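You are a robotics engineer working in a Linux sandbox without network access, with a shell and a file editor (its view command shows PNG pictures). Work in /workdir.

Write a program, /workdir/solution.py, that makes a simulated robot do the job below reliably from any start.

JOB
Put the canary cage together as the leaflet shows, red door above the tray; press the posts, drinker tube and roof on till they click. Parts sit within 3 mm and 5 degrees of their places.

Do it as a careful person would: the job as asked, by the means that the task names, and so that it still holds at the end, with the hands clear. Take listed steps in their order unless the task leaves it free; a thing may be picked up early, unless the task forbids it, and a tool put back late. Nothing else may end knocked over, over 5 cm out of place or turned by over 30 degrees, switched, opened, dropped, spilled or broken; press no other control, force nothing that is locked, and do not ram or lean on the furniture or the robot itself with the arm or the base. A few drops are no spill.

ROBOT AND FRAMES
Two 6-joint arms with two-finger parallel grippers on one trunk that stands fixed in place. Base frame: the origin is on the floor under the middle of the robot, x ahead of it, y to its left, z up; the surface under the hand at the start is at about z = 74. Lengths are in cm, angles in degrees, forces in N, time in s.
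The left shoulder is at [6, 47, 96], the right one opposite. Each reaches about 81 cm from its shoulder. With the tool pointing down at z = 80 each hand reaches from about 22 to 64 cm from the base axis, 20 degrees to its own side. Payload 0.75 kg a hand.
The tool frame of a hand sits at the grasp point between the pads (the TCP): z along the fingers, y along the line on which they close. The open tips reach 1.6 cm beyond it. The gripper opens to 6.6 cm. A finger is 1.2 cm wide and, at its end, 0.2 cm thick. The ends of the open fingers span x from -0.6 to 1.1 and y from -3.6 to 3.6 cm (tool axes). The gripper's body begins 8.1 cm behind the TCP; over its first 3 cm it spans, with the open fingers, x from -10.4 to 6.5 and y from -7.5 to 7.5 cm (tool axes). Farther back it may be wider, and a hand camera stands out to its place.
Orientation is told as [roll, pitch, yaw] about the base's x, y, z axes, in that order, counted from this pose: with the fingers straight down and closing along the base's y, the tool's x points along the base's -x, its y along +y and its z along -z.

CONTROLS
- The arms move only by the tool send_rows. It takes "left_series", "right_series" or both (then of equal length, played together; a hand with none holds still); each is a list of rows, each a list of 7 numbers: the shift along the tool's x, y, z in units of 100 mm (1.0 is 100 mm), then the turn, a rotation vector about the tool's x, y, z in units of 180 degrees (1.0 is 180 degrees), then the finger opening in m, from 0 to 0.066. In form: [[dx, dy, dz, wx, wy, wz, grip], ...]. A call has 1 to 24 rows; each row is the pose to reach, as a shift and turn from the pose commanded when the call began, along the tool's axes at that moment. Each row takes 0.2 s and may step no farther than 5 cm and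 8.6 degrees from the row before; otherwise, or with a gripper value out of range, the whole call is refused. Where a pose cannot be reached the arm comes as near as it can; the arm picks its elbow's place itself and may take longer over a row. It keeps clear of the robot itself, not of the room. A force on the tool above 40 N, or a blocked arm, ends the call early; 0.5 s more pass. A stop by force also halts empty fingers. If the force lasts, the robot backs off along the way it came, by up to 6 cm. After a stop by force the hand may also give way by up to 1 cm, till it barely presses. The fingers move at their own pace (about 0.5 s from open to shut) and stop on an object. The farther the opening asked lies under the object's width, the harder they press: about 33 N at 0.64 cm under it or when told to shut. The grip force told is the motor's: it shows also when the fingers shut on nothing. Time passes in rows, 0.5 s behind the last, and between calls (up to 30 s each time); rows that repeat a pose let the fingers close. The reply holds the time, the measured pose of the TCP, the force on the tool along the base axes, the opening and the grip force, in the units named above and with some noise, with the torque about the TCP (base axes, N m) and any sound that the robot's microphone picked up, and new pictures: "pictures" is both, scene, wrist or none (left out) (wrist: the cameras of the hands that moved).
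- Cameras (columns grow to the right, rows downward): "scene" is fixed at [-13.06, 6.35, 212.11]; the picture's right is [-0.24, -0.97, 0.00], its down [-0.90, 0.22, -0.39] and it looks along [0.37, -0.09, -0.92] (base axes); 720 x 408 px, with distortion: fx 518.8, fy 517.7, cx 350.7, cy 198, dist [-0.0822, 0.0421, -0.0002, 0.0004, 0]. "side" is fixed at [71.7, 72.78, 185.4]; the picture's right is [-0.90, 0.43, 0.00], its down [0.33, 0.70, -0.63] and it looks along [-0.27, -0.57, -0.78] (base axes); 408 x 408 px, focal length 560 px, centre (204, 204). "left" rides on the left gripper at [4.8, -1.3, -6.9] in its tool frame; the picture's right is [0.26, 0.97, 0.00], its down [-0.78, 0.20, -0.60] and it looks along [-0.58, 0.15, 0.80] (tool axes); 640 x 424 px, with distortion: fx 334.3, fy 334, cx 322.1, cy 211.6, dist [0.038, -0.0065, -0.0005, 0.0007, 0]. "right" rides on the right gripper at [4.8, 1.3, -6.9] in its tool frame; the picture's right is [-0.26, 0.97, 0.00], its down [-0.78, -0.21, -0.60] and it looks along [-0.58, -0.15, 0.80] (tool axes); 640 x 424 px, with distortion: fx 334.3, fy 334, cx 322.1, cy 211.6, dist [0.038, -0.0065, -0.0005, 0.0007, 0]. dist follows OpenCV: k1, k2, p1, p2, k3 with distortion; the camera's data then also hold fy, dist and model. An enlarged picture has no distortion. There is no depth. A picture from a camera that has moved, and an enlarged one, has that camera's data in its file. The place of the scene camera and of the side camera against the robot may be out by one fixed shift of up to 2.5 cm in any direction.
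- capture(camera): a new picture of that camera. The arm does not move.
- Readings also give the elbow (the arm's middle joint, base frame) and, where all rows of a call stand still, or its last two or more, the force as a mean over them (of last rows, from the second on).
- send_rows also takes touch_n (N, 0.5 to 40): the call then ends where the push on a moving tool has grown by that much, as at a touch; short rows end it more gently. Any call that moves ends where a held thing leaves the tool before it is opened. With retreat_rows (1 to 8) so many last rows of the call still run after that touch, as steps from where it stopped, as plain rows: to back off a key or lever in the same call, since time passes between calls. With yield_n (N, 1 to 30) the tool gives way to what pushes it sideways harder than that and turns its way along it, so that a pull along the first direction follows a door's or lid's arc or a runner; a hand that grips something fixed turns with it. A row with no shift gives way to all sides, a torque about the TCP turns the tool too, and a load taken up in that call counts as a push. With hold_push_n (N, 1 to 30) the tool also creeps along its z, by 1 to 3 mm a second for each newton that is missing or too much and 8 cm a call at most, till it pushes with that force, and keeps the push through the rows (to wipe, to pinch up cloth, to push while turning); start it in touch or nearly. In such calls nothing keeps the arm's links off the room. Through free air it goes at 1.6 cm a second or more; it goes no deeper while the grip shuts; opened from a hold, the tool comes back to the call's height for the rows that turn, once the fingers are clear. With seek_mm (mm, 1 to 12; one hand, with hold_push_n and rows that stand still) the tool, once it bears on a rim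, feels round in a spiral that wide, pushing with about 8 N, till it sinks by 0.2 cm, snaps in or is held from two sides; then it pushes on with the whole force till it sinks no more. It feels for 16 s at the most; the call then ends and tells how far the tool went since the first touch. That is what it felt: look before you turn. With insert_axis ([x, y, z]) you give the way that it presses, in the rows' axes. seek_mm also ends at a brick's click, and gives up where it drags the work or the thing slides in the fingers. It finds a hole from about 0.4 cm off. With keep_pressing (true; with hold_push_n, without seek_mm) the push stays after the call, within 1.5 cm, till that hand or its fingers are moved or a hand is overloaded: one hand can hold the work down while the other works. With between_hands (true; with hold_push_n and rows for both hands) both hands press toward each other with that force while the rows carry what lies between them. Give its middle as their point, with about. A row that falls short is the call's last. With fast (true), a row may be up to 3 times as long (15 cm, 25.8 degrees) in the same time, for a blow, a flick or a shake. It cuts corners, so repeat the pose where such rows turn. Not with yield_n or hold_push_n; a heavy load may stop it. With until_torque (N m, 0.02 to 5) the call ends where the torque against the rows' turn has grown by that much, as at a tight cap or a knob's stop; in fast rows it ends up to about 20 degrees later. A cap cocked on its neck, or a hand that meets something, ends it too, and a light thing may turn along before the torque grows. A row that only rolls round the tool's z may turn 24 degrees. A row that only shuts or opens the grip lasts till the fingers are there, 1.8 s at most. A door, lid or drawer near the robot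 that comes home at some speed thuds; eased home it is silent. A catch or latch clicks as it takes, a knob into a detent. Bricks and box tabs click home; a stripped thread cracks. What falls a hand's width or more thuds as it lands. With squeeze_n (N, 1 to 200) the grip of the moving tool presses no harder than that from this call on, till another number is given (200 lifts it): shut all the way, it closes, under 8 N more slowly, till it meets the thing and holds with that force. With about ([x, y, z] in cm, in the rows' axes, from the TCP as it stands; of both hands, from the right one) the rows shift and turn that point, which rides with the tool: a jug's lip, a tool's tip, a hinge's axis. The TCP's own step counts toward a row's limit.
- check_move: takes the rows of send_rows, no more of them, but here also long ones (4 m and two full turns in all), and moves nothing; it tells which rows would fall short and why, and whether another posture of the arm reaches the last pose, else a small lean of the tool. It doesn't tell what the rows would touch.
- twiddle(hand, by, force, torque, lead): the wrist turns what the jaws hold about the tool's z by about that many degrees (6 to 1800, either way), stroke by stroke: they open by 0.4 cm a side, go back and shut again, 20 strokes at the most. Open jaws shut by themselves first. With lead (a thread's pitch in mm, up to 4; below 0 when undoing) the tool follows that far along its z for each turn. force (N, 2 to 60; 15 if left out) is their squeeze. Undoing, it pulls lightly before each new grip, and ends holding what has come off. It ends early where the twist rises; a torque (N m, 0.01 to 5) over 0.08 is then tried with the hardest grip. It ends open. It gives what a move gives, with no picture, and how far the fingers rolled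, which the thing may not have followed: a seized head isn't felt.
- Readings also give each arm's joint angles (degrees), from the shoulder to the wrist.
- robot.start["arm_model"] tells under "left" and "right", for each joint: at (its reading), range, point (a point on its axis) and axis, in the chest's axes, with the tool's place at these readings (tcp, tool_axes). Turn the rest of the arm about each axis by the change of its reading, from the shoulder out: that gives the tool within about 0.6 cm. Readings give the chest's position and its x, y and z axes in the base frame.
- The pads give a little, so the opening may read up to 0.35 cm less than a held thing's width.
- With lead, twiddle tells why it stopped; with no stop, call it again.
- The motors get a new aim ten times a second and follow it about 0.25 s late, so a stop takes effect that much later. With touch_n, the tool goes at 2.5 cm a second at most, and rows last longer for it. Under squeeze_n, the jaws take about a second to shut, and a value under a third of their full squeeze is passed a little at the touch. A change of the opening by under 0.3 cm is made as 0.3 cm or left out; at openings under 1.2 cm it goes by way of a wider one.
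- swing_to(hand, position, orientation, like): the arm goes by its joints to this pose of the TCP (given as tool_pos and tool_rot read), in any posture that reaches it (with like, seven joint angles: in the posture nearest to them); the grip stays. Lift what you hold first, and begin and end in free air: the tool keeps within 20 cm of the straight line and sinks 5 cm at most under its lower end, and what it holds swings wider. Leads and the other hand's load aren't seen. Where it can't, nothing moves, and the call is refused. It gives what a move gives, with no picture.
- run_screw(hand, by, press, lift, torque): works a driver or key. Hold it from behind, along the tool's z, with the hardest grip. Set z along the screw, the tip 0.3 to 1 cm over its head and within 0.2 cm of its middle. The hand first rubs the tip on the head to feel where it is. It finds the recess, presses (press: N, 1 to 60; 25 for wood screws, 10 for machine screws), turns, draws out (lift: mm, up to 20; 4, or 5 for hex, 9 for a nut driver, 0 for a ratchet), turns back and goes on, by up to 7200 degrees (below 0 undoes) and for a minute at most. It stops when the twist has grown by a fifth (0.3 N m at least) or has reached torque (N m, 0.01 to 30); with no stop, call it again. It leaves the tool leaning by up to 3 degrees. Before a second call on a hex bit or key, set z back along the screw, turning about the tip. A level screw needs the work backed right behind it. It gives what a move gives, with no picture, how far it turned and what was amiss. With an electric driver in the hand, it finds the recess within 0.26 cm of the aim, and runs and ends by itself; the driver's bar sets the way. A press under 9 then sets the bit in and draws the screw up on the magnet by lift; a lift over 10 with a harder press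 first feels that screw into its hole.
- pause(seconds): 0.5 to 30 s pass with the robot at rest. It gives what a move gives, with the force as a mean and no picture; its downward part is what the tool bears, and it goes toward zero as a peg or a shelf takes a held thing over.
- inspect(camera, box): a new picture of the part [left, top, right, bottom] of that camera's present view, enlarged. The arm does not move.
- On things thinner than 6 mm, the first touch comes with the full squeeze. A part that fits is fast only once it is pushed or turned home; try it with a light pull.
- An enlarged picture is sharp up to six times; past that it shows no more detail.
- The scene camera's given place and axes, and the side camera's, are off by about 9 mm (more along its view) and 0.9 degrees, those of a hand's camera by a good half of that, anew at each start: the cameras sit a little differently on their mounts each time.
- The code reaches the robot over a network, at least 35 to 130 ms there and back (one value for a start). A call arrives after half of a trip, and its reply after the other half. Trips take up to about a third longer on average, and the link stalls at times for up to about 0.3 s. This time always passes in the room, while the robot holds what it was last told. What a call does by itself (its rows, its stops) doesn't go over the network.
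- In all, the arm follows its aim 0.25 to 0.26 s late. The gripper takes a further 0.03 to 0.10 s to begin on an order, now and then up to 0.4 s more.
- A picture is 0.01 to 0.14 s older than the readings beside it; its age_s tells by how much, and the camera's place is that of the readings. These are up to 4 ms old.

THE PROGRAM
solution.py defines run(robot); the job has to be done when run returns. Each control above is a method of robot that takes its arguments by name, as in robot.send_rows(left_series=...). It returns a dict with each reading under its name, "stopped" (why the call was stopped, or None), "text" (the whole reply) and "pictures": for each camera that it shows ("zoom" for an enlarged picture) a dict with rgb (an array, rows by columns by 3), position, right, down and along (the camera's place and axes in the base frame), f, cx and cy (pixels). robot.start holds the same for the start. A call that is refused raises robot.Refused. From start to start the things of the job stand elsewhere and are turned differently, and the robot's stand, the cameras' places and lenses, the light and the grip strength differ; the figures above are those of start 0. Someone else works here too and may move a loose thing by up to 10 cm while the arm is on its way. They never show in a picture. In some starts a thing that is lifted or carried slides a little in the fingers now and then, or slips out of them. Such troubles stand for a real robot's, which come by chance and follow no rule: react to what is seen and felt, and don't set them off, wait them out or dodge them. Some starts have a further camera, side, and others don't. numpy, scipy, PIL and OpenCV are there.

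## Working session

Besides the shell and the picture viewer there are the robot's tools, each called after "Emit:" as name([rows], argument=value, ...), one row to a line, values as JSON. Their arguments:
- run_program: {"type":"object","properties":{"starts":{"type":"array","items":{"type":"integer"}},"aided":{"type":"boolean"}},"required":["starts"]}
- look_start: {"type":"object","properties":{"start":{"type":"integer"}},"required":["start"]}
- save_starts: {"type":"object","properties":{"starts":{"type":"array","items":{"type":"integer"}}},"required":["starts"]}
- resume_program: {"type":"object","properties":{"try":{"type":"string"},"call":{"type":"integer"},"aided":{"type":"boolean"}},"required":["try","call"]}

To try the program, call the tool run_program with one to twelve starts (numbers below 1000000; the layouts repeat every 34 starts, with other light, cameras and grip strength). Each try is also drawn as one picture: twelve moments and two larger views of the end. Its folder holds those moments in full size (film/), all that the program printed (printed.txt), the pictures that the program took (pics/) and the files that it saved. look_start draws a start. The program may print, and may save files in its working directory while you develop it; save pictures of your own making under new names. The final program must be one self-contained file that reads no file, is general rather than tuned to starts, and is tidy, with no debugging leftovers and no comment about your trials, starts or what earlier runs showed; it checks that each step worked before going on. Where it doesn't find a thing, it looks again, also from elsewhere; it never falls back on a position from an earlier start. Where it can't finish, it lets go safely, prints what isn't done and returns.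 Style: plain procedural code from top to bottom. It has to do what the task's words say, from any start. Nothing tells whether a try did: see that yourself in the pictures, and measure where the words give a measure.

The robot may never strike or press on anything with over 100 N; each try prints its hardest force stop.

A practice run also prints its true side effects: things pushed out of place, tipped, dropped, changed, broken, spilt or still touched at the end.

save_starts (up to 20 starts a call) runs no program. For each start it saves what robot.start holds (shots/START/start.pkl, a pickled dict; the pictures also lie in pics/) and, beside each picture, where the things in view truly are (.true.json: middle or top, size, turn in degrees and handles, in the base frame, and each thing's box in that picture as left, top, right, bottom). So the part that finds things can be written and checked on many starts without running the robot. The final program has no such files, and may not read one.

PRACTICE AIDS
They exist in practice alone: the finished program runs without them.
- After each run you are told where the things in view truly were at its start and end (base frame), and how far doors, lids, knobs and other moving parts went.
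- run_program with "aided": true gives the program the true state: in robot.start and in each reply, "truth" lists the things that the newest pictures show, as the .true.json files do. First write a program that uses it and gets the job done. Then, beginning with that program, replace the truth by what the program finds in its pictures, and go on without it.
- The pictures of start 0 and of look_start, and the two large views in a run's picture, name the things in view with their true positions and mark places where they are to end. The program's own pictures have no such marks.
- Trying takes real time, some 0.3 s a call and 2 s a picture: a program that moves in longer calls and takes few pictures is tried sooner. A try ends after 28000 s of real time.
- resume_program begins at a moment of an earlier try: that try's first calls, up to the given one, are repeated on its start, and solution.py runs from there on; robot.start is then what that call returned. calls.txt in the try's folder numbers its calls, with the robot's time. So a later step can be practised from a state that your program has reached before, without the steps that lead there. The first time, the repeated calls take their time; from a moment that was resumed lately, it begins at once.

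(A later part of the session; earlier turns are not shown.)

```bash
cd /workdir/dev; cat src/c_vision.py src/d_arm.py src/e_belief.py
```

```text
# ---------------------------------------------------------------- pictures

def ramp(value, low, high):
    return np.clip((value - low) / (high - low), 0, 1)


def told_pose(shot):
    axes = np.array([shot["right"], shot["down"], shot["along"]]).T
    return frame(Rotation.from_matrix(axes).as_matrix(), shot["position"])


def lens_of(shot):
    return {"f": np.array([shot["f"], shot.get("fy", shot["f"])]), "c": np.array([shot["cx"], shot["cy"]]) - 0.5,
            "dist": np.array(shot.get("dist", np.zeros(5)), float), "size": np.array(shot["rgb"].shape[1::-1])}


def prepare(shot):
    """A picture with its lens, a map for each colour of the parts, and a second one that allows for glare."""
    rgb = cv2.GaussianBlur(shot["rgb"].astype("f4"), (0, 0), 0.7)
    logs = np.log(rgb + 6)
    red, blue, light = logs[..., 0] - logs[..., 1], logs[..., 2] - logs[..., 1], rgb.max(2)
    tints = np.zeros((9,) + light.shape, "f4")
    tints[GREEN] = ramp(red, -0.12, -0.4) * ramp(blue, 0.1, -0.05)
    tints[WHITE] = ramp(blue, -0.45, -0.25) * ramp(np.abs(red), 0.3, 0.18) * ramp(light, 45, 80)
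    tints[YELLOW] = np.maximum(ramp(blue + 2.2 * red, -0.15, -0.45) * ramp(red, 0.36, 0.26), ramp(blue + 3.3 * red, -0.1, -0.4))
    tints[YELLOW] *= ramp(red, -0.15, 0)
    tints[BLUE] = ramp(blue - red, 0.25, 0.6) * ramp(blue, 0, 0.15)
    tints[PALE] = np.maximum(ramp(blue - red, 0, 0.2) * ramp(blue, -0.12, 0) * ramp(light, 45, 80), 0.2 * tints[WHITE])
    tints[WOOD] = ramp(red, 0.06, 0.14) * ramp(blue, -0.2, -0.35) * ramp(light, 45, 80)
    tints[BLACK] = ramp(light, 75, 45) * ramp(rgb.max(2) - rgb.min(2), 28, 16)
    tints[RED] = ramp(red, 0.6, 0.85)
    paler = 0.15 * logs[..., 1] - red
    sums = [cv2.GaussianBlur(part[::4, ::4], (0, 0), 10) for part in (tints[WOOD] * paler, tints[WOOD])]
    tints[PINE] = tints[WOOD] * ramp(paler - cv2.resize(sums[0] / (sums[1] + 1e-6), light.shape[::-1]), 0.02, 0.06)
    faded = list(tints)
    faded[GREEN] = np.maximum(tints[GREEN], 0.6 * ramp(red, -0.03, -0.1) * ramp(blue, 0.03, -0.02) * ramp(light, 130, 180))
    faded[BLUE] = np.maximum(tints[BLUE], 0.6 * tints[PALE])
    faded[PALE] = np.maximum(tints[PALE], 0.55 * tints[WHITE])
    return {"rgb": rgb, "tints": tints, "faded": faded, **lens_of(shot)}


def project(pic, points):
    """Pixels of points that are given in the camera's axes."""
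    depth = np.maximum(points[..., 2], 1e-3)
    x, y = np.clip(points[..., 0] / depth, -1.6, 1.6), np.clip(points[..., 1] / depth, -1.6, 1.6)
    k1, k2, p1, p2, _ = pic["dist"]
    r = x * x + y * y
    grow = 1 + k1 * r + k2 * r * r
    bent = x * grow + 2 * p1 * x * y + p2 * (r + 2 * x * x), y * grow + p1 * (r + 2 * y * y) + 2 * p2 * x * y
    return np.stack(bent, -1) * pic["f"] + pic["c"]


def sample(image, pixels):
    pixels = pixels.astype("f4")
    return cv2.remap(image, pixels[..., 0], pixels[..., 1], cv2.INTER_LINEAR, borderMode=cv2.BORDER_REPLICATE)


def first_hit(bodies, rays):
    """Nearest meeting of a camera's rays with bodies, each a shape and its pose in the camera's axes."""
    reach, colour = np.full(len(rays), np.inf), np.full(len(rays), -1)
    for shape, pose in bodies:
        local = rays @ pose[:3, :3]
        origin = -pose[:3, 3] @ pose[:3, :3]
        with np.errstate(divide="ignore", invalid="ignore"):
            ends = (np.array([shape["corners"].min(0), shape["corners"].max(0)])[:, None] - origin) / local
        near = np.nonzero(np.maximum(ends.min(0).max(1), 0) <= ends.max(0).min(1))[0]
        if len(near):
            r, c = cast(shape, origin, local[near])
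            closer = r < reach[near]
            reach[near[closer]], colour[near[closer]] = r[closer], c[closer]
    return reach, colour


def edge_marks(pic, shape, pose, others=(), most=450):
    """The shape's edge points that the camera sees, with the colour expected on either side of each."""
    point = apply(pose, shape["point"])
    facing_a = np.sum(shape["na"] @ pose[:3, :3].T * point, 1) < 0
    facing_b = np.sum(shape["nb"] @ pose[:3, :3].T * point, 1) < 0
    sharp = np.sum(shape["na"] * shape["nb"], 1) < 0.8
    pixel = project(pic, point)
    shown = (facing_a != facing_b) | (sharp & (facing_a | shape["hollow"]))
    shown &= (point[:, 2] > 1) & (pixel > 4).all(1) & (pixel < pic["size"] - 5).all(1)
    index = np.nonzero(shown)[0]
    run = project(pic, point[index] + 0.01 * shape["along"][index] @ pose[:3, :3].T) - pixel[index]
    length = norm(run, axis=1) * 100 * shape["length"][index] + 1e-9
    spacing = max(2.5, length.sum() / (2 * most))
    take = np.diff(np.floor(np.r_[0, np.cumsum(length)] / spacing)) > 0
    index, run = index[take], run[take]
    normal = np.c_[-run[:, 1], run[:, 0]] / (norm(run, axis=1)[:, None] + 1e-12)
    point, count = point[index], len(index)
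    aside = np.c_[normal * 2 / pic["f"], np.zeros(count)] * point[:, 2:]
    rays = np.vstack([point, point - aside, point + aside])
    reach, colour = first_hit([(shape, pose), *others], rays)
    reach, colour = reach.reshape(3, count), colour.reshape(3, count)
    own = shape["colour"][index]
    slack = 1 - 0.03 / point[:, 2]
    clear = (reach[0] > slack) & (reach[1:] > 1 - np.where(colour[1:] == own, 1.3, 0.6) / point[:, 2]).all(0) & (colour[1:] == own).any(0)
    clear &= ~((colour[1:] == BLACK).any(0) & (own != BLACK))
    return {"index": index[clear], "point": shape["point"][index[clear]], "normal": normal[clear],
            "own": own[clear], "same": (colour[1:] == own).T[clear], "spacing": spacing}


def slopes(pic, pose, marks):
    """Pixels of the marks, and how far each moves across its edge for a small motion of the shape."""
    point = apply(pose, marks["point"])
    x, y, z = point.T
    nx, ny = (marks["normal"] * pic["f"]).T
    push = np.c_[nx / z, ny / z, -(nx * x + ny * y) / z ** 2] @ pose[:3, :3]
    return project(pic, point), np.c_[push, np.cross(marks["point"], push)]


def tints_beside(maps, own, line):
    """Along lines of pixels: how much of its own colour lies just before each place, and just after it."""
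    tint = np.zeros(line.shape[:2], "f4")
    for colour in np.unique(own):
        tint[own == colour] = sample(maps[colour], line[own == colour])
    return (tint[:, :-6] + tint[:, 1:-5]) / 2, (tint[:, 6:] + tint[:, 5:-1]) / 2


def edge_finds(pic, marks, pixel, span):
    """Along each mark's normal: where edges lie (pixels from the mark) and how well each suits it."""
    steps = np.arange(-span - 3, span + 4.0)
    line = pixel[:, None] + steps[:, None] * marks["normal"][:, None]
    tangent = (marks["normal"][:, ::-1] * [1, -1])[:, None]
    rgb = sum(sample(pic["rgb"], line + k * tangent) for k in (-1.5, 0, 1.5)) / 3
    change = norm(rgb[:, 2:] - rgb[:, :-2], axis=2)
    before, here, after = change[:, 1:-3], change[:, 2:-2], change[:, 3:-1]
    contrast = here / (norm(rgb[:, 3:-3], axis=2) + 40)
    suit = contrast ** 2 / (contrast ** 2 + 0.045 ** 2) * ((here >= before) & (here > after))
    sides = zip(marks["same"].T, tints_beside(pic["faded"], marks["own"], line), tints_beside(pic["tints"], marks["own"], line))
    for same, faded, clear in sides:
        suit *= np.where(same[:, None], np.minimum(0.02 + 1.4 * faded, 1), 1 - 0.8 * clear * (marks["own"] != WOOD)[:, None])
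    nudge = 0.5 * (before - after) / np.minimum(before - 2 * here + after, -1e-6)
    return steps[3:-3] + np.clip(nudge, -0.5, 0.5), suit


def mark_weights(pic, pose, marks):
    """One over the variance of each mark's place in the picture. Neighbours err alike, so only so many count."""
    scale = pic["f"][0] / apply(pose, marks["point"])[:, 2]
    return min(0.25, 24 / len(scale)) / (0.5 ** 2 + (0.025 * scale) ** 2)


def refine(pic, shape, pose, prior, cov, others, spans=(7, 4, 3)):
    """Fits a shape's pose, in the camera's axes, to the edges in a picture.

    Gives the pose, the information that the picture holds on it, the share of its edges that were found, and their
    length in the picture."""
    weight = inv(cov)
    for span in spans:
        marks = edge_marks(pic, shape, pose, others)
        if len(marks["own"]) < 12:
            return pose, np.zeros((6, 6)), 0.0, 0.0
        pixel, slope = slopes(pic, pose, marks)
        where, suit = edge_finds(pic, marks, pixel, span)
        trust = mark_weights(pic, pose, marks)
        near = np.sqrt(1 + (0.03 * pic["f"][0] / apply(pose, marks["point"])[:, 2:]) ** 2)
        off, move = untwist(inv(prior) @ pose), np.zeros(6)
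        for width in np.geomspace(span / 2, max(0.7, span / 5), 8):
            miss = where - (slope @ move)[:, None]
            vote = suit * np.exp(-0.5 * (miss / np.maximum(width, 0.7 * near)) ** 2)
            vote /= vote.sum(1, keepdims=True) + 0.15
            info = (slope.T * trust * vote.sum(1)) @ slope
            move += np.linalg.solve(info + weight, slope.T @ (trust * (vote * miss).sum(1)) - weight @ (off + move))
        pose = pose @ twist(move)
    return pose, info, (suit * np.exp(-0.5 * (miss / near) ** 2)).max(1).mean(), marks["spacing"] * len(suit)


def blurred_tint(pic, colour, level):
    """A colour's map, blurred over 2 ** (level / 2) pixels."""
    maps = pic.setdefault("blurred", {})
    if (colour, level) not in maps:
        maps[colour, level] = cv2.GaussianBlur(pic["tints"][PINE if colour == WOOD else colour], (0, 0), 2 ** (level / 2))
    return maps[colour, level]


def scatter_search(pic, shape, pose, cov, others, count=2):
    """Draws poses from a covariance and narrows them down to those whose outline lies on its colour's rim.

    Gives a few such poses, each with a score."""
    marks = edge_marks(pic, shape, pose, others, most=140)
    rim = marks["same"][:, 0] != marks["same"][:, 1]
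    if rim.sum() < 8:
        return []
    root = np.linalg.cholesky(cov)
    point, own = marks["point"][rim], marks["own"][rim]
    inward = (marks["normal"][rim] * np.where(marks["same"][rim, :1], -1, 1))[:, None]
    pixel = project(pic, apply(pose, point))
    flow = np.stack([project(pic, apply(pose @ twist(0.01 * step), point)) - pixel for step in root.T], 1) * 100
    reach = np.sqrt(np.mean(np.sum(flow ** 2, (1, 2))))
    draws, size = np.vstack([np.zeros(6), 1.4 * state.random.normal(size=(700, 6))]), 1.0
    while True:
        level = int(np.clip(2 * np.log2(0.22 * size * reach + 1e-9), 0, 7))
        spots, depth, score = pixel[:, None] + draws @ flow, 1.2 * 2 ** (level / 2) * inward, 0
        for colour in np.unique(own):
            tint, mine = blurred_tint(pic, colour, level), own == colour
            score += (sample(tint, (spots + depth)[mine]) - sample(tint, (spots - depth)[mine])).sum(0) / len(own)
        order = np.argsort(-score * np.exp(-0.008 * np.sum(draws ** 2, 1)))
        best = []
        for k in order[:150]:
            if all(norm((draws[k] - draws[j]) @ flow, axis=1).mean() > max(2.5, 0.15 * size * reach) for j in best):
                best.append(k)
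            if len(best) == 8:
                break
        if size * reach < 3:
            return [(score[k], pose @ twist(root @ draws[k])) for k in best[:count]]
        size *= 0.55
        draws = np.vstack([draws[best], np.repeat(draws[best], 45, 0) + size * state.random.normal(size=(45 * len(best), 6))])


# ---------------------------------------------------------------- the arms

SHOULDER = {"left": np.array([6, 47, 96.0]), "right": np.array([6, -47, 96.0])}
DECK, DECK_EDGE = 83.2, 17.6
DECK_SHAPE = join([box((-20, DECK_EDGE), (-62, 62), (DECK - 2.5, DECK), BLACK)])
LOWEST = np.array([-170, -98, 24, -168, 12, -168])
HIGHEST = np.array([170, 66, 172, 168, 120, 168])
FOREARM = join([box((-3, 3), (-3, 3), (0, 33), BLACK), box((-2.2, 2.2), (-4.8, 4.8), (-2, 7), BLACK)])
UPPER_ARM = join([box((-2.5, 2.5), (-2.5, 2.5), (0, 30), BLACK), box((-2.8, 8.5), (-4.7, 4.7), (24.5, 33), BLACK)])
FOREARM["cloud"], UPPER_ARM["cloud"] = (surface_points(limb["solids"], 2.0) for limb in (FOREARM, UPPER_ARM))
FINGER = [(1.6, 0.6, 0.22), (-2.5, 1.8, 1.5), (-5, 2.95, 2.15), (-5.8, 2.95, 2.15), (-7.7, 2.3, 2.15)]
BODY = [box((-2.4, 2.7), (-7.5, 7.5), (-10.3, -7.7), BLACK), box((2.7, 6.6), (-2.5, 2.5), (-9.7, -7.1), BLACK),
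        box((-11.8, -2.4), (-2.3, 2.3), (-14.3, -9.4), BLACK), box((-3.3, 3.3), (-3.3, 3.3), (-23, -10.3), BLACK)]
BERTH = np.array([0, 0, 0.1, 0.1, 0.3, 0.3, 0.3, 0.3])


@lru_cache(maxsize=None)
def hand_shape(width):
    """The hand in its tool's axes: two finger tips, two finger roots, and the body."""
    fingers = [taper([(z, (0.14 - half, 0.14 + half), (s * width / 2, s * (width / 2 + thick))) for z, half, thick in levels], BLACK)
               for levels in (FINGER[:2], FINGER[1:]) for s in (-1, 1)]
    shape = join(fingers + BODY)
    shape["cloud"] = surface_points(shape["solids"], 2.0)
    shape["fine"] = np.vstack([shape["cloud"], surface_points(fingers[:2], 0.7)])
    return shape


def link_poses(hand, q):
    """Poses of the six links; each joint turns about the z or y axis of its link."""
    waist = shift(*SHOULDER[hand]) @ turn("z", q[0])
    upper = waist @ turn("y", q[1])
    elbow = upper @ shift(6, 0, 30) @ turn("y", q[2])
    fore = elbow @ shift(z=30) @ turn("z", q[3])
    wrist = fore @ turn("y", q[4])
    return np.array([waist, upper, elbow, fore, wrist, wrist @ turn("z", q[5]) @ shift(z=20)])


def tool_at(hand, q):
    return link_poses(hand, q)[5]


def joint_twists(links):
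    """The motion (a twist at the base frame's origin) that each joint gives per degree."""
    axes = links[np.arange(6), :3, [2, 1, 1, 2, 1, 2]]
    return np.vstack([np.cross(links[:, :3, 3], axes).T, axes.T]) * np.radians(1)


def solve_joints(hand, pose):
    """Joint angles for one or many poses of the tool, with the elbow up and the wrist bent down; NaN out of reach."""
    x, y, z = np.moveaxis(pose[..., :3, 3] - 20 * pose[..., :3, 2] - SHOULDER[hand], -1, 0)
    upper, kink, reach = np.hypot(30, 6), np.arctan2(6, 30), np.sqrt(x * x + y * y + z * z)
    reach = np.where((reach > 5) & (reach < upper + 30), reach, np.nan)
    lean = np.arctan2(np.hypot(x, y), z) - np.arccos((upper ** 2 + reach ** 2 - 900) / (2 * upper * reach))
    bend, waist = np.arccos((reach ** 2 - upper ** 2 - 900) / (60 * upper)), np.arctan2(y, x)
    c, s, cw, sw = (f(angle)[..., None] for angle in (lean + bend, waist) for f in (np.cos, np.sin))
    ahead = cw * pose[..., 0, :3] + sw * pose[..., 1, :3]
    across, side, along = c * ahead - s * pose[..., 2, :3], cw * pose[..., 1, :3] - sw * pose[..., 0, :3], s * ahead + c * pose[..., 2, :3]
    return np.degrees(np.stack([waist, lean - kink, bend + kink, np.arctan2(side[..., 2], across[..., 2]),
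                                np.arccos(np.clip(along[..., 2], -1, 1)), np.arctan2(along[..., 1], -along[..., 0])], -1))


def strain(hand, q):
    """How awkward true joint angles are for work: 0 at ease, infinite where the arm can't stand so."""
    read = q - arms[hand]["offset"]
    slack = np.minimum(read - LOWEST, HIGHEST - read)
    cost = np.sum(np.maximum(1 - slack / [10, 10, 22, 20, 18, 20], 0) ** 2 * [1, 2, 4, 2, 3, 2], -1)
    return np.where((slack > 0).all(-1), cost, np.inf)


def joints_for(hand, pose):
    """True joint angles for a true pose of the tool, if the arm can work there."""
    q = solve_joints(hand, pose)
    return q if strain(hand, q) < np.inf else None


def joints_now(hand):
    arm = arms[hand]
    return arm["read"] + arm["offset"] + arm["flex"]


def arm_bodies(hand, q=None, width=None):
    """The arm's shapes with their poses: hand, forearm, upper arm."""
    links = link_poses(hand, joints_now(hand) if q is None else q)
    width = round(arms[hand]["width"] if width is None else width, 1)
    return [(hand_shape(max(width, 0.0)), links[5]), (FOREARM, links[2]), (UPPER_ARM, links[1])]


# ---------------------------------------------------------------- what is known, and how well
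# One Kalman filter holds the arms' joint errors, the cameras' mounts and every thing's pose. A pose is kept against
# the thing's parent: the room (None), the hand that holds it, or the part that it sits on.

FLEX = np.array([0.2, 0.18, 0.2, 0.35, 0.35, 0.35])


def new_slot(cov):
    size = len(state.cov)
    state.cov = np.pad(state.cov, (0, 6))
    state.cov[size:, size:] = cov
    return slice(size, size + 6)


def add_thing(name, shape, parent, pose, cov):
    things[name] = {"shape": shape, "votes": 0, "slot": things[name]["slot"] if name in things else new_slot(cov)}
    put_thing(name, parent, pose, cov)


def put_thing(name, parent, pose, cov):
    """Starts anew with a thing, at this pose against its parent."""
    things[name].update(parent=parent, pose=pose)
    slot = things[name]["slot"]
    state.cov[slot], state.cov[:, slot] = 0, 0
    state.cov[slot, slot] = cov


def loosen(name, cm, degrees, axes=np.eye(4)):
    slot = things[name]["slot"]
    state.cov[slot, slot] += spread(cm, degrees, axes)


def pose_of(name):
    if name is None:
        return np.eye(4)
    if name in HANDS:
        return tool_at(name, joints_now(name))
    return pose_of(things[name]["parent"]) @ things[name]["pose"]


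def family_of(name):
    """A thing, and all that sits on it."""
    return [name] + [kin for other, thing in things.items() if thing["parent"] == name for kin in family_of(other)]


def slope_of(name):
    """How a hand or thing moves (as a twist at the base frame's origin) with the filter's unknowns."""
    if name is None:
        return np.zeros((6, len(state.cov)))
    if name in HANDS:
        slope = slope_of(None)
        twists = joint_twists(link_poses(name, joints_now(name)))
        slope[:, arms[name]["offset slot"]] = slope[:, arms[name]["flex slot"]] = twists
        return slope
    slope = slope_of(things[name]["parent"])
    slope[:, things[name]["slot"]] = adjoint(pose_of(name))
    return slope


def gain_of(slope, info, cov):
    """The filter's gain for a sight of slope @ unknowns that holds this information."""
    across = cov @ slope.T
    return across @ np.linalg.solve(np.eye(6) + info @ slope @ across, info)


def learn(slope, change, info):
    """Takes in that slope @ unknowns is best changed by change, after a sight with this information."""
    across = state.cov @ slope.T
    step = across @ np.linalg.solve(slope @ across + 1e-10 * np.eye(6), change)
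    state.cov -= gain_of(slope, info, state.cov) @ across.T
    state.cov = (state.cov + state.cov.T) / 2
    for arm in arms.values():
        arm["offset"] += step[arm["offset slot"]]
        arm["flex"] += step[arm["flex slot"]]
    for thing in things.values():
        thing["pose"] = thing["pose"] @ twist(step[thing["slot"]])


def read_tool(reply, hand):
    rot = Rotation.from_euler("xyz", reply[hand + "_tool_rot"], degrees=True).as_matrix()
    return frame(rot, reply[hand + "_tool_pos"]) @ DOWN


def note(reply):
    """Takes in a reply's readings. The passing part of a joint's error is forgotten as the arm moves."""
    for hand, arm in arms.items():
        if hand + "_tool_pos" not in reply:
            continue
        told = np.delete(reply[hand + "_joint angles"], 2) * np.where([1, 0, 0, 1, 0, 1], -1 if hand == "left" else 1, 1)
        read = solve_joints(hand, read_tool(reply, hand))
        if not np.abs(read - told).max() < 3:
            read = told
        keep = np.exp(-(np.abs(read - arm.get("read", read)).max() / 40) ** 1.4)
        slot = arm["flex slot"]
        state.cov[slot] *= keep
        state.cov[:, slot] *= keep
        state.cov[slot, slot] += np.diag(FLEX ** 2) * (1 - keep ** 2)
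        arm.update(read=read, flex=arm["flex"] * keep, width=reply[hand + "_gripper_width"],
                   force=np.array(reply[hand + "_ft_force"], float))
    state.heard += " ".join(line for line in reply.get("text", "").split("\n") if line.startswith("heard"))
    return reply


def begin(robot):
    arms.clear()
    things.clear()
    state.robot, state.cov, state.heard, state.lens = robot, np.zeros((0, 0)), "", {}
    state.random, state.clutter, state.seated = np.random.default_rng(1), np.zeros((0, 3)), {}
    state.faint, state.fallen, state.rack_home = set(), set(), None
    SHAPES["base"] = base_shape()
    for hand in HANDS:
        arms[hand] = {"offset": np.zeros(6), "flex": np.zeros(6), "trim": np.zeros(6), "stick": np.zeros(6),
                      "offset slot": new_slot(np.diag([1.5, 0.8, 0.8, 2.5, 2.5, 2.5]) ** 2),
                      "flex slot": new_slot(np.diag(FLEX ** 2)), "aim": None, "grip": 6.6, "holds": None, "needs": [], "trail": []}
    note(robot.start)
    for camera in ("scene", *HANDS):
        shot = robot.start["pictures"][camera]
        state.lens[camera] = lens_of(shot)
        if camera == "scene":
            add_thing("scene camera", None, None, told_pose(shot), spread(1.2, 1.0))
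        else:
            add_thing(camera + " camera", None, camera, inv(pose_of(camera)) @ told_pose(shot), spread(0.7, 0.6))
```

```bash
cd /workdir/dev; cat src/f_motion.py src/g_look.py
```

```text
# ---------------------------------------------------------------- moving an arm

SAG = np.array([0, 0.026, 0.022, 0.055, 0.03, 0])
STICK = np.array([0.28, 0.1, 0.35, 0.15, 0.15, 0.22])
GAINS = np.array([43, 265, 227, 78, 37, 10.4])


def lags(hand, read):
    """How far past their angles the joints are aimed to bear the arm's weight, and their dead bands (degrees)."""
    links = link_poses(hand, read)
    twists = np.degrees(joint_twists(links))
    lever = -(twists[:3] - skew(apply(links[5], (0, 0, -10))) @ twists[3:])[2]
    band = STICK + arms[hand]["stick"] + np.abs(lever) * [0, 0.012, 0, 0, 0, 0]
    return arms[hand]["trim"] - SAG * lever, np.maximum(band, 0.05)


def give_for(hand, force, point):
    """How far past their angles the joints are aimed (degrees) so that the hand pushes with a force (N) at a point."""
    twists = np.degrees(joint_twists(link_poses(hand, joints_now(hand))))
    return np.degrees(force @ (twists[:3] - skew(point) @ twists[3:]) / 100 / GAINS)


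def has_lost(hand):
    """Whether the fingers have closed further than the part that they held lets them."""
    arm = arms[hand]
    return arm["holds"] is not None and arm["width"] < max(arm["span"] - 0.6, 0.35 * arm["span"])


def send(hand, poses):
    """Sends the tool's aim through these poses. False if the arm was stopped or fell short."""
    arm, poses, done = arms[hand], list(poses), True
    while poses:
        back, rows, last = inv(arm["aim"]), [], np.zeros(6)
        while poses and len(rows) < 24:
            row = untwist(back @ poses[0])
            over = max(norm(row[:3] - last[:3]) / 4.9, np.degrees(norm(row[3:] - last[3:])) / 8.4)
            if rows and (norm(row[3:]) > 2.6 or over > 1 and norm(row[3:]) > 1):
                break
            if over > 1:
                poses.insert(0, blend(arm["aim"], poses[0], 0.5))
                continue
            arm["aim"], last = poses.pop(0), row
            rows.append([*(row[:3] / 10).tolist(), *(row[3:] / np.pi).tolist(), arm["grip"] / 100])
        reply = note(state.robot.send_rows(**{hand + "_series": rows}))
        if reply["stopped"] or "out of reach" in reply["text"]:
            log(hand, "stopped:", reply["text"].split("\n")[-2:])
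            arm.update(aim=tool_at(hand, arm["read"]), adrift=True)
            if arm["holds"]:
                note(state.robot.pause(seconds=1))
            done, poses = False, []
        for side in filter(has_lost, HANDS):
            raise Trouble(f"the {kind_of(arms[side]['holds'])} has slipped out of the fingers")
    return done


def take_aim(hand):
    """In free air, gives the arm an aim that is known, at about the place where it stands."""
    arm = arms[hand]
    aim = tool_at(hand, arm["read"] + lags(hand, arm["read"])[0])
    angles = Rotation.from_matrix((aim @ DOWN)[:3, :3]).as_euler("xyz", degrees=True)
    try:
        note(state.robot.swing_to(hand=hand, position=aim[:3, 3].tolist(), orientation=angles.tolist()))
        arm.update(aim=aim, adrift=False)
    except state.robot.Refused:
        arm.update(aim=tool_at(hand, arm["read"]) if arm["aim"] is None else arm["aim"], adrift=True)


def follow(hand, path, free=True, press=None, hold=0):
    """Takes the joints through true angles, one set for each row, aiming past their sag and friction.

    Moves in free air teach the sag and the friction. With press, the aim also gives way for that force (N)."""
    arm = arms[hand]
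    reads = [arm["read"]] + [q - arm["offset"] - arm["flex"] for q in path]
    way, aims = np.zeros(6), []
    for k in range(1, len(reads)):
        way = np.clip((reads[min(k + 1, len(path))] - reads[max(k - 2, 0)]) / 0.06, -1, 1)
        sag, band = lags(hand, reads[k])
        aims.append(reads[k] + sag + way * band + (0 if press is None else press * k / len(path)))
    done = send(hand, [tool_at(hand, q) for q in aims + aims[-1:] * hold])
    if done and free:
        sag, band = lags(hand, arm["read"])
        rest = aims[-1] - arm["read"] - sag
        slid = (arm["read"] - reads[0]) * way > 0.1
        miss = np.clip(rest - np.where(slid, way * band, np.clip(rest, -band, band)), -0.8, 0.8)
        arm["trim"] = np.clip(arm["trim"] + 0.45 * miss, -1.2, 1.2)
        arm["stick"] = np.clip(arm["stick"] + 0.1 * miss * way * slid, -0.15, 0.4)
    return done


def line_to(hand, goal, pace=1.5, start=None):
    """True joint angles along a straight line of the tool, pace cm apart. None if a part is out of reach."""
    start = pose_of(hand) if start is None else start
    length, angle = gap(start, goal)
    count = int(max(length / pace, angle / (2.5 * pace))) + 1
    path = solve_joints(hand, np.array([blend(start, goal, k / count) for k in range(count + 1)]))
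    return list(path[1:]) if np.abs(np.diff(path, axis=0)).max() < 25 else None


def slide(hand, goal, pace=1.5, free=True):
    path = line_to(hand, goal, pace)
    if path is None:
        raise Trouble(f"the {hand} arm can't follow the line")
    return follow(hand, path, free)


def settle(hand, goal, tolerance, points=((0, 0, 0),), axes=np.eye(3), tries=5):
    """Corrects the tool in free air till its points read close to where they lie at goal, along some axes."""
    for k in range(tries):
        miss = norm((apply(pose_of(hand), points) - apply(goal, points)) @ axes.T, axis=1).max()
        log("   settle", hand, "%.3f" % miss)
        if miss < tolerance * (1 + 0.15 * k):
            return
        slide(hand, goal, 1.0)


def set_grip(hand, width, rows=3):
    arms[hand]["grip"] = float(np.clip(width, 0, 6.6))
    send(hand, [arms[hand]["aim"]] * rows)


# ---------------------------------------------------------------- keeping clear

def free_hands():
    return [hand for hand in HANDS if arms[hand]["holds"] is None]


def holder_of(name):
    while name in things:
        name = things[name]["parent"]
    return name


def room_for(hand, without=(), alone=False):
    """Points on everything that is in an arm's way."""
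    clouds = [apply(pose_of(name), thing["shape"]["cloud"]) for name, thing in things.items()
              if thing["shape"] and name not in without and (hand is None or holder_of(name) != hand)]
    clouds += [state.clutter, np.linspace((DECK_EDGE, -70, DECK), (DECK_EDGE, 70, DECK), 100)]
    if not alone:
        clouds += [apply(pose, shape["cloud"]) for shape, pose in arm_bodies(OTHER[hand])] + arms[OTHER[hand]]["needs"]
    points = np.asfortranarray(np.vstack(clouds))
    return {"points": points, "tree": cKDTree(points)}


def floor_gap(points):
    """How far points stay over the table, and over the robot's own deck."""
    over_deck = np.maximum(points[:, 0] - DECK_EDGE, points[:, 2] - DECK)
    return min(points[:, 2].min() - TABLE, over_deck.min())


def clearance(hand, q, room, width=None, load=None, fingers=True):
    """The least gap (cm, up to 4) between the arm at true angles q, or its load of points, and the room."""
    least, bodies = 4.0, arm_bodies(hand, q, width)
    for shape, pose in bodies:
        near = points_near(shape, pose, room["points"], 4)
        first = 0 if fingers or shape is not bodies[0][0] else len(shape["solids"]) - 1
        if len(near):
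            least = min(least, outside(shape, near)[first:].min())
        least = min(least, floor_gap(apply(pose, shape["corners"][16 if first else 0:])))
    if load is not None:
        points = apply(bodies[0][1], load)
        least = min(least, floor_gap(points), room["tree"].query(points, distance_upper_bound=5)[0].min() - 0.4)
    return least


def load_of(hand):
    """Points, in the tool's axes, on all that a hand carries."""
    clouds = [apply(inv(pose_of(hand)) @ pose_of(name), thing["shape"]["cloud"]) for name, thing in things.items()
              if thing["shape"] and holder_of(name) == hand]
    return np.vstack(clouds) if clouds else None


def sweep(hand, a, b):
    """How far (cm) the hand's farthest parts travel between two sets of joint angles, and how far it turns."""
    poses = [tool_at(hand, a + (b - a) * part) for part in np.linspace(0, 1, 7)]
    steps = np.array([gap(p, q) for p, q in zip(poses, poses[1:])]).max(0) * 6
    return steps[0], steps[1]


def leg_is_clear(hand, a, b, room, load, ends, margin):
    """Whether the arm keeps a margin from a to b; near the path's two ends it may be as close as it is there."""
    length, angle = sweep(hand, a, b)
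    count = int((length + 0.25 * angle) / (0.8 + 0.7 * margin)) + 2
    for k in sorted(range(count + 1), key=lambda k: abs(k - count / 2)):
        q = a + (b - a) * k / count
        need = min([margin] + [room_there + 0.04 * margin * np.abs(q - end).max() for end, room_there in ends]) - 0.25
        if clearance(hand, q, room, load=load) < need:
            return False
    return True


def raised(q, lift):
    return np.clip(q + lift * np.array([0, -1, 0.25, 0, 0.75, 0]), LOWEST, HIGHEST)


def ways_out(hand, end, clear, trail=()):
    """Short paths from a posture into freer air: along a line of the tool, then lifting the arm, or back along a trail."""
    tool = tool_at(hand, end)
    outs = [out for cm in (4, 9) for out in (tool @ shift(z=-cm), shift(z=cm) @ tool)] + [shift(3, 0, 3) @ tool]
    firsts = [[end]] + [[end, q] for q in (joints_for(hand, out) for out in outs) if q is not None and clear(end, q)]
    ways = list(enumerate(firsts))
    for k, way in enumerate(firsts[:1] + firsts[1:][-2:]):
        tops = [raised(way[-1], lift) for lift in (10, 22, 40)]
        tops += [raised(way[-1] + state.random.normal(size=6) * [15, 10, 15, 20, 20, 20], 20) for _ in range(3)]
        ways += [(2 + 2 * k + 1.5 * j, way + [q]) for j, q in enumerate(tops) if clear(way[-1], q)]
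    legs = list(itertools.takewhile(lambda leg: clear(*leg), zip([end, *trail], trail)))
    return ways + [(2 + k, [end, *trail[:k + 1]]) for k in range(len(legs))]


def find_path(hand, goal, room):
    start, load = joints_now(hand), load_of(hand)
    ends = [(q, clearance(hand, q, room, load=load)) for q in (start, goal)]
    for margin in (2.5, 1.4, 0.7) if ends[1][1] > 0.1 else ():
        def clear(a, b):
            return leg_is_clear(hand, a, b, room, load, ends, margin)

        if clear(start, goal):
            return [goal]
        pairs = itertools.product(ways_out(hand, start, clear, arms[hand]["trail"]), ways_out(hand, goal, clear))
        for (_, out), (_, back) in sorted(pairs, key=lambda pair: pair[0][0] + pair[1][0])[1:200]:
            if clear(out[-1], back[-1]):
                return out[1:] + back[::-1]
    return None


def run_path(hand, path):
    if arms[hand].get("adrift", True):
        take_aim(hand)
    rows, a = [], joints_now(hand)
    arms[hand]["trail"] = [*path[::-1], a]
    for b in path:
        length, angle = sweep(hand, a, b)
        count = int(max(length / 4.4, angle / 7.6)) + 1
        speeds = np.ones(count) if count < 3 else np.r_[0.5, np.ones(count - 1), 0.5]
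        rows += [a + (b - a) * part for part in np.cumsum(speeds) / speeds.sum()]
        a = b
    if not follow(hand, rows):
        raise Trouble(f"the {hand} arm was stopped on its way")


def rest_angles(hand, inward=25):
    return np.array([-inward if hand == "left" else inward, -55, 125, 0, 95, 0.0])


def path_to(hand, goal, remedy):
    """A clear way to true joint angles; where there is none, the remedy is tried first."""
    path = find_path(hand, goal, room_for(hand))
    if path is None:
        remedy()
        path = find_path(hand, goal, room_for(hand))
    if path is None:
        raise Trouble(f"no clear way for the {hand} arm")
    return path


def park(hand, inward=25):
    """Takes an arm to its rest; out of a tight spot, it goes back the way it came."""
    goal = rest_angles(hand, inward)
    if np.abs(joints_now(hand) - goal).max() > 8:
        run_path(hand, path_to(hand, goal, lambda: run_path(hand, arms[hand]["trail"])))


def travel(hand, goal):
    """Takes the arm to true joint angles by a clear way; the other arm makes room if it has to."""
    run_path(hand, path_to(hand, goal, lambda: arms[OTHER[hand]]["holds"] or park(OTHER[hand])))


def reserve(hand, poses):
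    """Keeps the other arm out of the room that an arm and its load need at these poses of the tool."""
    other, load = OTHER[hand], load_of(hand)
    needs = [apply(pose, shape["cloud"]) for q in solve_joints(hand, np.array(poses)) if not np.isnan(q).any()
             for shape, pose in arm_bodies(hand, q)] + [apply(pose, load) for pose in poses if load is not None]
    if needs and arms[other]["holds"] is None and clearance(other, joints_now(other), {"points": np.vstack(needs)}) < 2.5:
        park(other)
    arms[hand]["needs"] = needs


# ---------------------------------------------------------------- looking

SURE = 1000
FLIPS = {"base": turn("z", 180), "tube": shift(z=6.12) @ turn("x", 180), "feeder": shift(y=-0.8) @ turn("z", 180)}


def bodies_from(eye, without=()):
    """Everything that can hide something, with its pose in the axes of a camera at eye."""
    bodies = [(thing["shape"], pose_of(name)) for name, thing in things.items() if thing["shape"] and name not in without]
    bodies += [(DECK_SHAPE, np.eye(4)), *arm_bodies("left"), *arm_bodies("right")]
    back = inv(eye)
    return [(shape, back @ pose) for shape, pose in bodies]


def zoom_box(camera, eye, focus, radius):
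    """The part of a camera's view that shows a ball round focus, and about the lens of its enlarged picture."""
    lens, spot = state.lens[camera], apply(inv(eye), focus)
    middle = project(lens, spot)
    if spot[2] < 3 or (middle < 0).any() or (middle > lens["size"]).any():
        return None, None
    zoom = np.clip(lens["size"][1] * spot[2] / (2 * radius * lens["f"][1]), 1, 6)
    half = lens["size"] / zoom / 2
    corner = np.clip(middle, half, lens["size"] - half) - half
    return np.r_[corner, corner + 2 * half], {**lens, "f": lens["f"] * zoom, "c": (lens["c"] - corner) * zoom}


def take_picture(camera, focus=None, radius=None):
    part = None if focus is None else zoom_box(camera, pose_of(camera + " camera"), focus, radius)[0]
    if part is None or part[2] - part[0] > 0.9 * state.lens[camera]["size"][0]:
        reply = note(state.robot.capture(camera=camera))
    else:
        reply = note(state.robot.inspect(camera=camera, box=np.round(part).astype(int).tolist()))
    return {**prepare(next(iter(reply["pictures"].values()))), "camera": camera + " camera"}


def best_fit(pic, shape, told, cov, others):
    """The best of several fits near a told pose: (pose, information, share of the edges found)."""
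    _, slope = slopes(pic, told, {"point": shape["corners"], "normal": np.full((len(shape["corners"]), 2), 0.7)})
    reach = np.sqrt(np.median(np.sum(slope @ cov * slope, 1)))
    fits = [refine(pic, shape, told, told, cov, others, (int(np.clip(2.5 * reach, 6, 16)), 6, 4))]
    if reach > 2.5:
        for _, start in scatter_search(pic, shape, told, cov, others):
            if gap(start, fits[0][0])[0] > 0.03:
                fits.append(refine(pic, shape, start, told, cov, others))
    offs = [untwist(inv(told) @ fit[0]) for fit in fits]
    return fits[np.argmax([fit[2] - 0.004 * off @ inv(cov) @ off for fit, off in zip(fits, offs)])]


def bias_of(shape, pose):
    """Covariance of the error that all edges of a thing share in one picture, mostly in its distance."""
    middle = apply(pose, middle_of(shape))
    ray = np.r_[middle @ pose[:3, :3], 0, 0, 0] * 0.02 / min(radius_of(shape), 9)
    return np.outer(ray, ray) + spread(0.015, 0.9 / radius_of(shape), shift(*middle_of(shape)))


def slack_of(name):
    """The thing whose pose is at fault when this one isn't quite where it was thought, and how it may have moved."""
    parent = things[name]["parent"]
    if parent in HANDS:
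        return name, spread((0.4, 0.08, 0.4), (1.5, 9, 1.5), inv(things[name]["pose"]))
    if name in RACKED.get(parent, ()):
        return slack_of(parent)
    if parent is not None:
        return name, spread((0.05, 0.8, 0.05), 0.2) if name == "tray" else spread(0.25, 15 / radius_of(things[name]["shape"]))
    return name, spread((0.7, 0.7, 0.02), (0.1, 0.1, 50 / radius_of(things[name]["shape"])), frame(pose_of(name)[:3, :3].T))


def unsettle(name):
    culprit, slack = slack_of(name)
    state.cov[things[culprit]["slot"], things[culprit]["slot"]] += slack
    loosen(name, 0.15, 1.5)


def sight(pic, name, least=0.45, start=None, wary=False):
    """Fits a thing in a picture, from a start if one is given, and learns from that if enough of its edges were found.

    Gives whether they were, or None if too little of the thing is in view. After a poor or a surprising fit, or when
    wary, it tries whether the thing has moved."""
    eye, pose, shape = pose_of(pic["camera"]), pose_of(name), things[name]["shape"]
    told, others = inv(eye) @ pose, bodies_from(eye, [name])
    least = min(least, 0.27) if name in state.faint else least
    if start is None and len(edge_marks(pic, shape, told, others)["own"]) < 20:
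        return None
    slope = adjoint(inv(pose)) @ (slope_of(name) - slope_of(pic["camera"]))
    cov, bias = slope @ state.cov @ slope.T, bias_of(shape, told)
    if start is None:
        found, info, share, _ = best_fit(pic, shape, told, cov + bias, others)
    else:
        found, info, share, _ = refine(pic, shape, inv(eye) @ start, told, cov + bias, others)
    change = untwist(inv(told) @ found)
    surprise = change @ np.linalg.solve(cov + bias, change)
    if start is None and (share < 0.5 or surprise > 20 or wary):
        culprit, slack = slack_of(name)
        carry = slope[:, things[culprit]["slot"]]
        wider = cov + carry @ slack @ carry.T
        again = best_fit(pic, shape, told, wider + bias, others)
        log(f"  wider {name}: share {share:.2f} -> {again[2]:.2f} d2 {surprise:.0f}")
        if again[2] > max(min(least + 0.15, 0.52), share + (0.12 if surprise < 20 else -0.01)):
            (found, info, share, _), cov, change = again, wider, untwist(inv(told) @ again[0])
            state.cov[things[culprit]["slot"], things[culprit]["slot"]] += slack
    log(f"  sight {pic['camera']} {name}: share {share:.2f} d2 {change @ inv(cov + bias) @ change:.1f}", change * [1, 1, 1, 57, 57, 57])
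    show(pic, name, shape, found, others, share)
    if share < least:
        return False
    learn(slope, cov @ np.linalg.solve(cov + bias, change), np.linalg.solve(np.eye(6) + info @ bias, info))
    if kind_of(name) in FLIPS and things[name]["votes"] < SURE:
        weigh_sides(pic, name, found, others)
    return True


def weigh_sides(pic, name, found, others):
    """Counts what a picture says for and against the way round that a thing is thought to be, and turns it if need be."""
    thing, flip = things[name], FLIPS[kind_of(name)]
    fits = [refine(pic, thing["shape"], pose, pose, spread(0.04, 0.5), others, (4,)) for pose in (found, found @ flip)]
    kept, flipped = ((share - 0.45) * length for _, _, share, length in fits)
    thing["votes"] += kept - flipped
    log("   votes", name, "%.0f" % thing["votes"])
    if thing["votes"] < 0:
        slot, carry = thing["slot"], adjoint(inv(flip))
        state.cov[slot] = carry @ state.cov[slot]
        state.cov[:, slot] = state.cov[:, slot] @ carry.T
        thing.update(pose=thing["pose"] @ flip, votes=-thing["votes"])


def doubt(name, against, spots, axes, cov):
    """Standard error (cm), along some axes, of where a thing lies against another, at the worst of some spots."""
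    slope = slope_of(name) - slope_of(against)
    rows = np.array([axes @ (slope[:3] - skew(point) @ slope[3:]) for point in spots])
    return np.sqrt(np.sum(rows @ cov * rows, (1, 2)).max())


def cov_after(camera, names, focus, radius, q=None):
    """The filter's covariance as it would be after a look by a camera, whose arm may stand at other angles."""
    cov, kept = state.cov.copy(), None
    if q is not None:
        arm = arms[camera]
        kept, arm["read"] = arm["read"], q - arm["offset"] - arm["flex"]
        cov[arm["flex slot"]], cov[:, arm["flex slot"]] = 0, 0
        cov[arm["flex slot"], arm["flex slot"]] = np.diag(FLEX ** 2)
    eye = pose_of(camera + " camera")
    lens = zoom_box(camera, eye, focus, radius)[1]
    for name in names if lens else ():
        pose = pose_of(name)
        marks = edge_marks(lens, things[name]["shape"], inv(eye) @ pose, bodies_from(eye, [name]), most=90)
        if len(marks["own"]) >= 20:
            flow = slopes(lens, inv(eye) @ pose, marks)[1]
            clear = np.where(marks["same"].all(1), 0.3, 0.8) * min(1.0, len(flow) / 60)
            slope = adjoint(inv(pose)) @ (slope_of(name) - slope_of(camera + " camera"))
            info = (flow.T * mark_weights(lens, inv(eye) @ pose, marks) * clear) @ flow
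            info = np.linalg.solve(np.eye(6) + info @ bias_of(things[name]["shape"], inv(eye) @ pose), info)
            cov -= gain_of(slope, info, cov) @ (slope @ cov)
    if kept is not None:
        arms[camera]["read"] = kept
    return cov


def effort(a, b):
    """About how many seconds an arm takes between two sets of joint angles."""
    return np.abs(a - b) @ [0.03, 0.025, 0.02, 0.012, 0.015, 0.012]


def viewpoints(hand, focus, radius, room, heights=(12, 28, 45, 62, 82), count=26):
    """Joint angles from which the hand's camera sees a ball round focus over its fingers, from different sides."""
    mount = things[hand + " camera"]["pose"]
    ray = mount[:3, :3] @ [0, -0.26, 0.966]
    aside = np.cross(ray, [0, 1, 0]) / norm(np.cross(ray, [0, 1, 0]))
    back = inv(frame(np.c_[aside, np.cross(ray, aside), ray], mount[:3, 3]))
    now, found = joints_now(hand), []
    for height in heights:
        for bearing in np.arange(0, 360, 22.5 if height < 70 else 90):
            line = shift(*focus) @ turn("z", bearing) @ turn("y", 90 + height)
            options = [(joints_for(hand, line @ shift(z=-max(15, 2.6 * radius) - far) @ turn("z", roll) @ back), far)
                       for far in (2, 8, 16) for roll in (0, 90, 180, 270)]
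            options = sorted([(effort(now, q) + 0.15 * far, k, q) for k, (q, far) in enumerate(options) if q is not None])
            clear = next(((cost, q) for cost, _, q in options[:6] if clearance(hand, q, room, load=load_of(hand)) > 3), None)
            found += [clear] if clear else []
    found.sort(key=lambda option: option[0])
    return [found[int(k)] for k in np.linspace(0, len(found) - 1, min(count, len(found)))]


def measure(names, against, spots, radius, tolerance, movers=(), axes=np.eye(3), most=4):
    """Looks at things round some spots till the first is known well enough against a hand or another thing.

    Each look is the one that tells most for its time; the hands named as movers may go to look. Gives, for each
    thing, what the looks found: True where it was seen, False where it should have shown and didn't."""
    focus, used, seen = np.mean(spots, 0), [], {name: [] for name in names}
    names = list(seen)
    for _ in range(most):
        now = doubt(names[0], against, spots, axes, state.cov)
        if now < tolerance:
            break
        options = [(0, camera, None) for camera in ("scene", *HANDS)]
        for hand in movers:
            options += [(1 + cost, hand, q) for cost, q in viewpoints(hand, focus, radius, room_for(hand))]
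        rated = []
        for cost, camera, q in options:
            place = (pose_of(camera + " camera") if q is None else tool_at(camera, q) @ things[camera + " camera"]["pose"])[:3, 3]
            if all(camera != before or norm(place - there) > 8 for before, there in used):
                after = doubt(names[0], against, spots, axes, cov_after(camera, names, focus, radius, q))
                gain = np.log(now / max(after, 0.8 * tolerance))
                rated.append((gain / (4 + cost), gain, len(rated), camera, q, place))
        for _, gain, _, camera, q, place in sorted(rated, reverse=True)[:4]:
            path = [] if q is None else find_path(camera, q, room_for(camera))
            if path is not None:
                break
        else:
            break
        if gain < 0.04:
            break
        if path:
            run_path(camera, path)
        used.append((camera, place))
        pic = take_picture(camera, focus, radius)
        for name in names[::-1]:
            seen[name].append(sight(pic, name))
    log("measure", names[0], "doubt %.3f" % doubt(names[0], against, spots, axes, state.cov), seen)
    return seen
```

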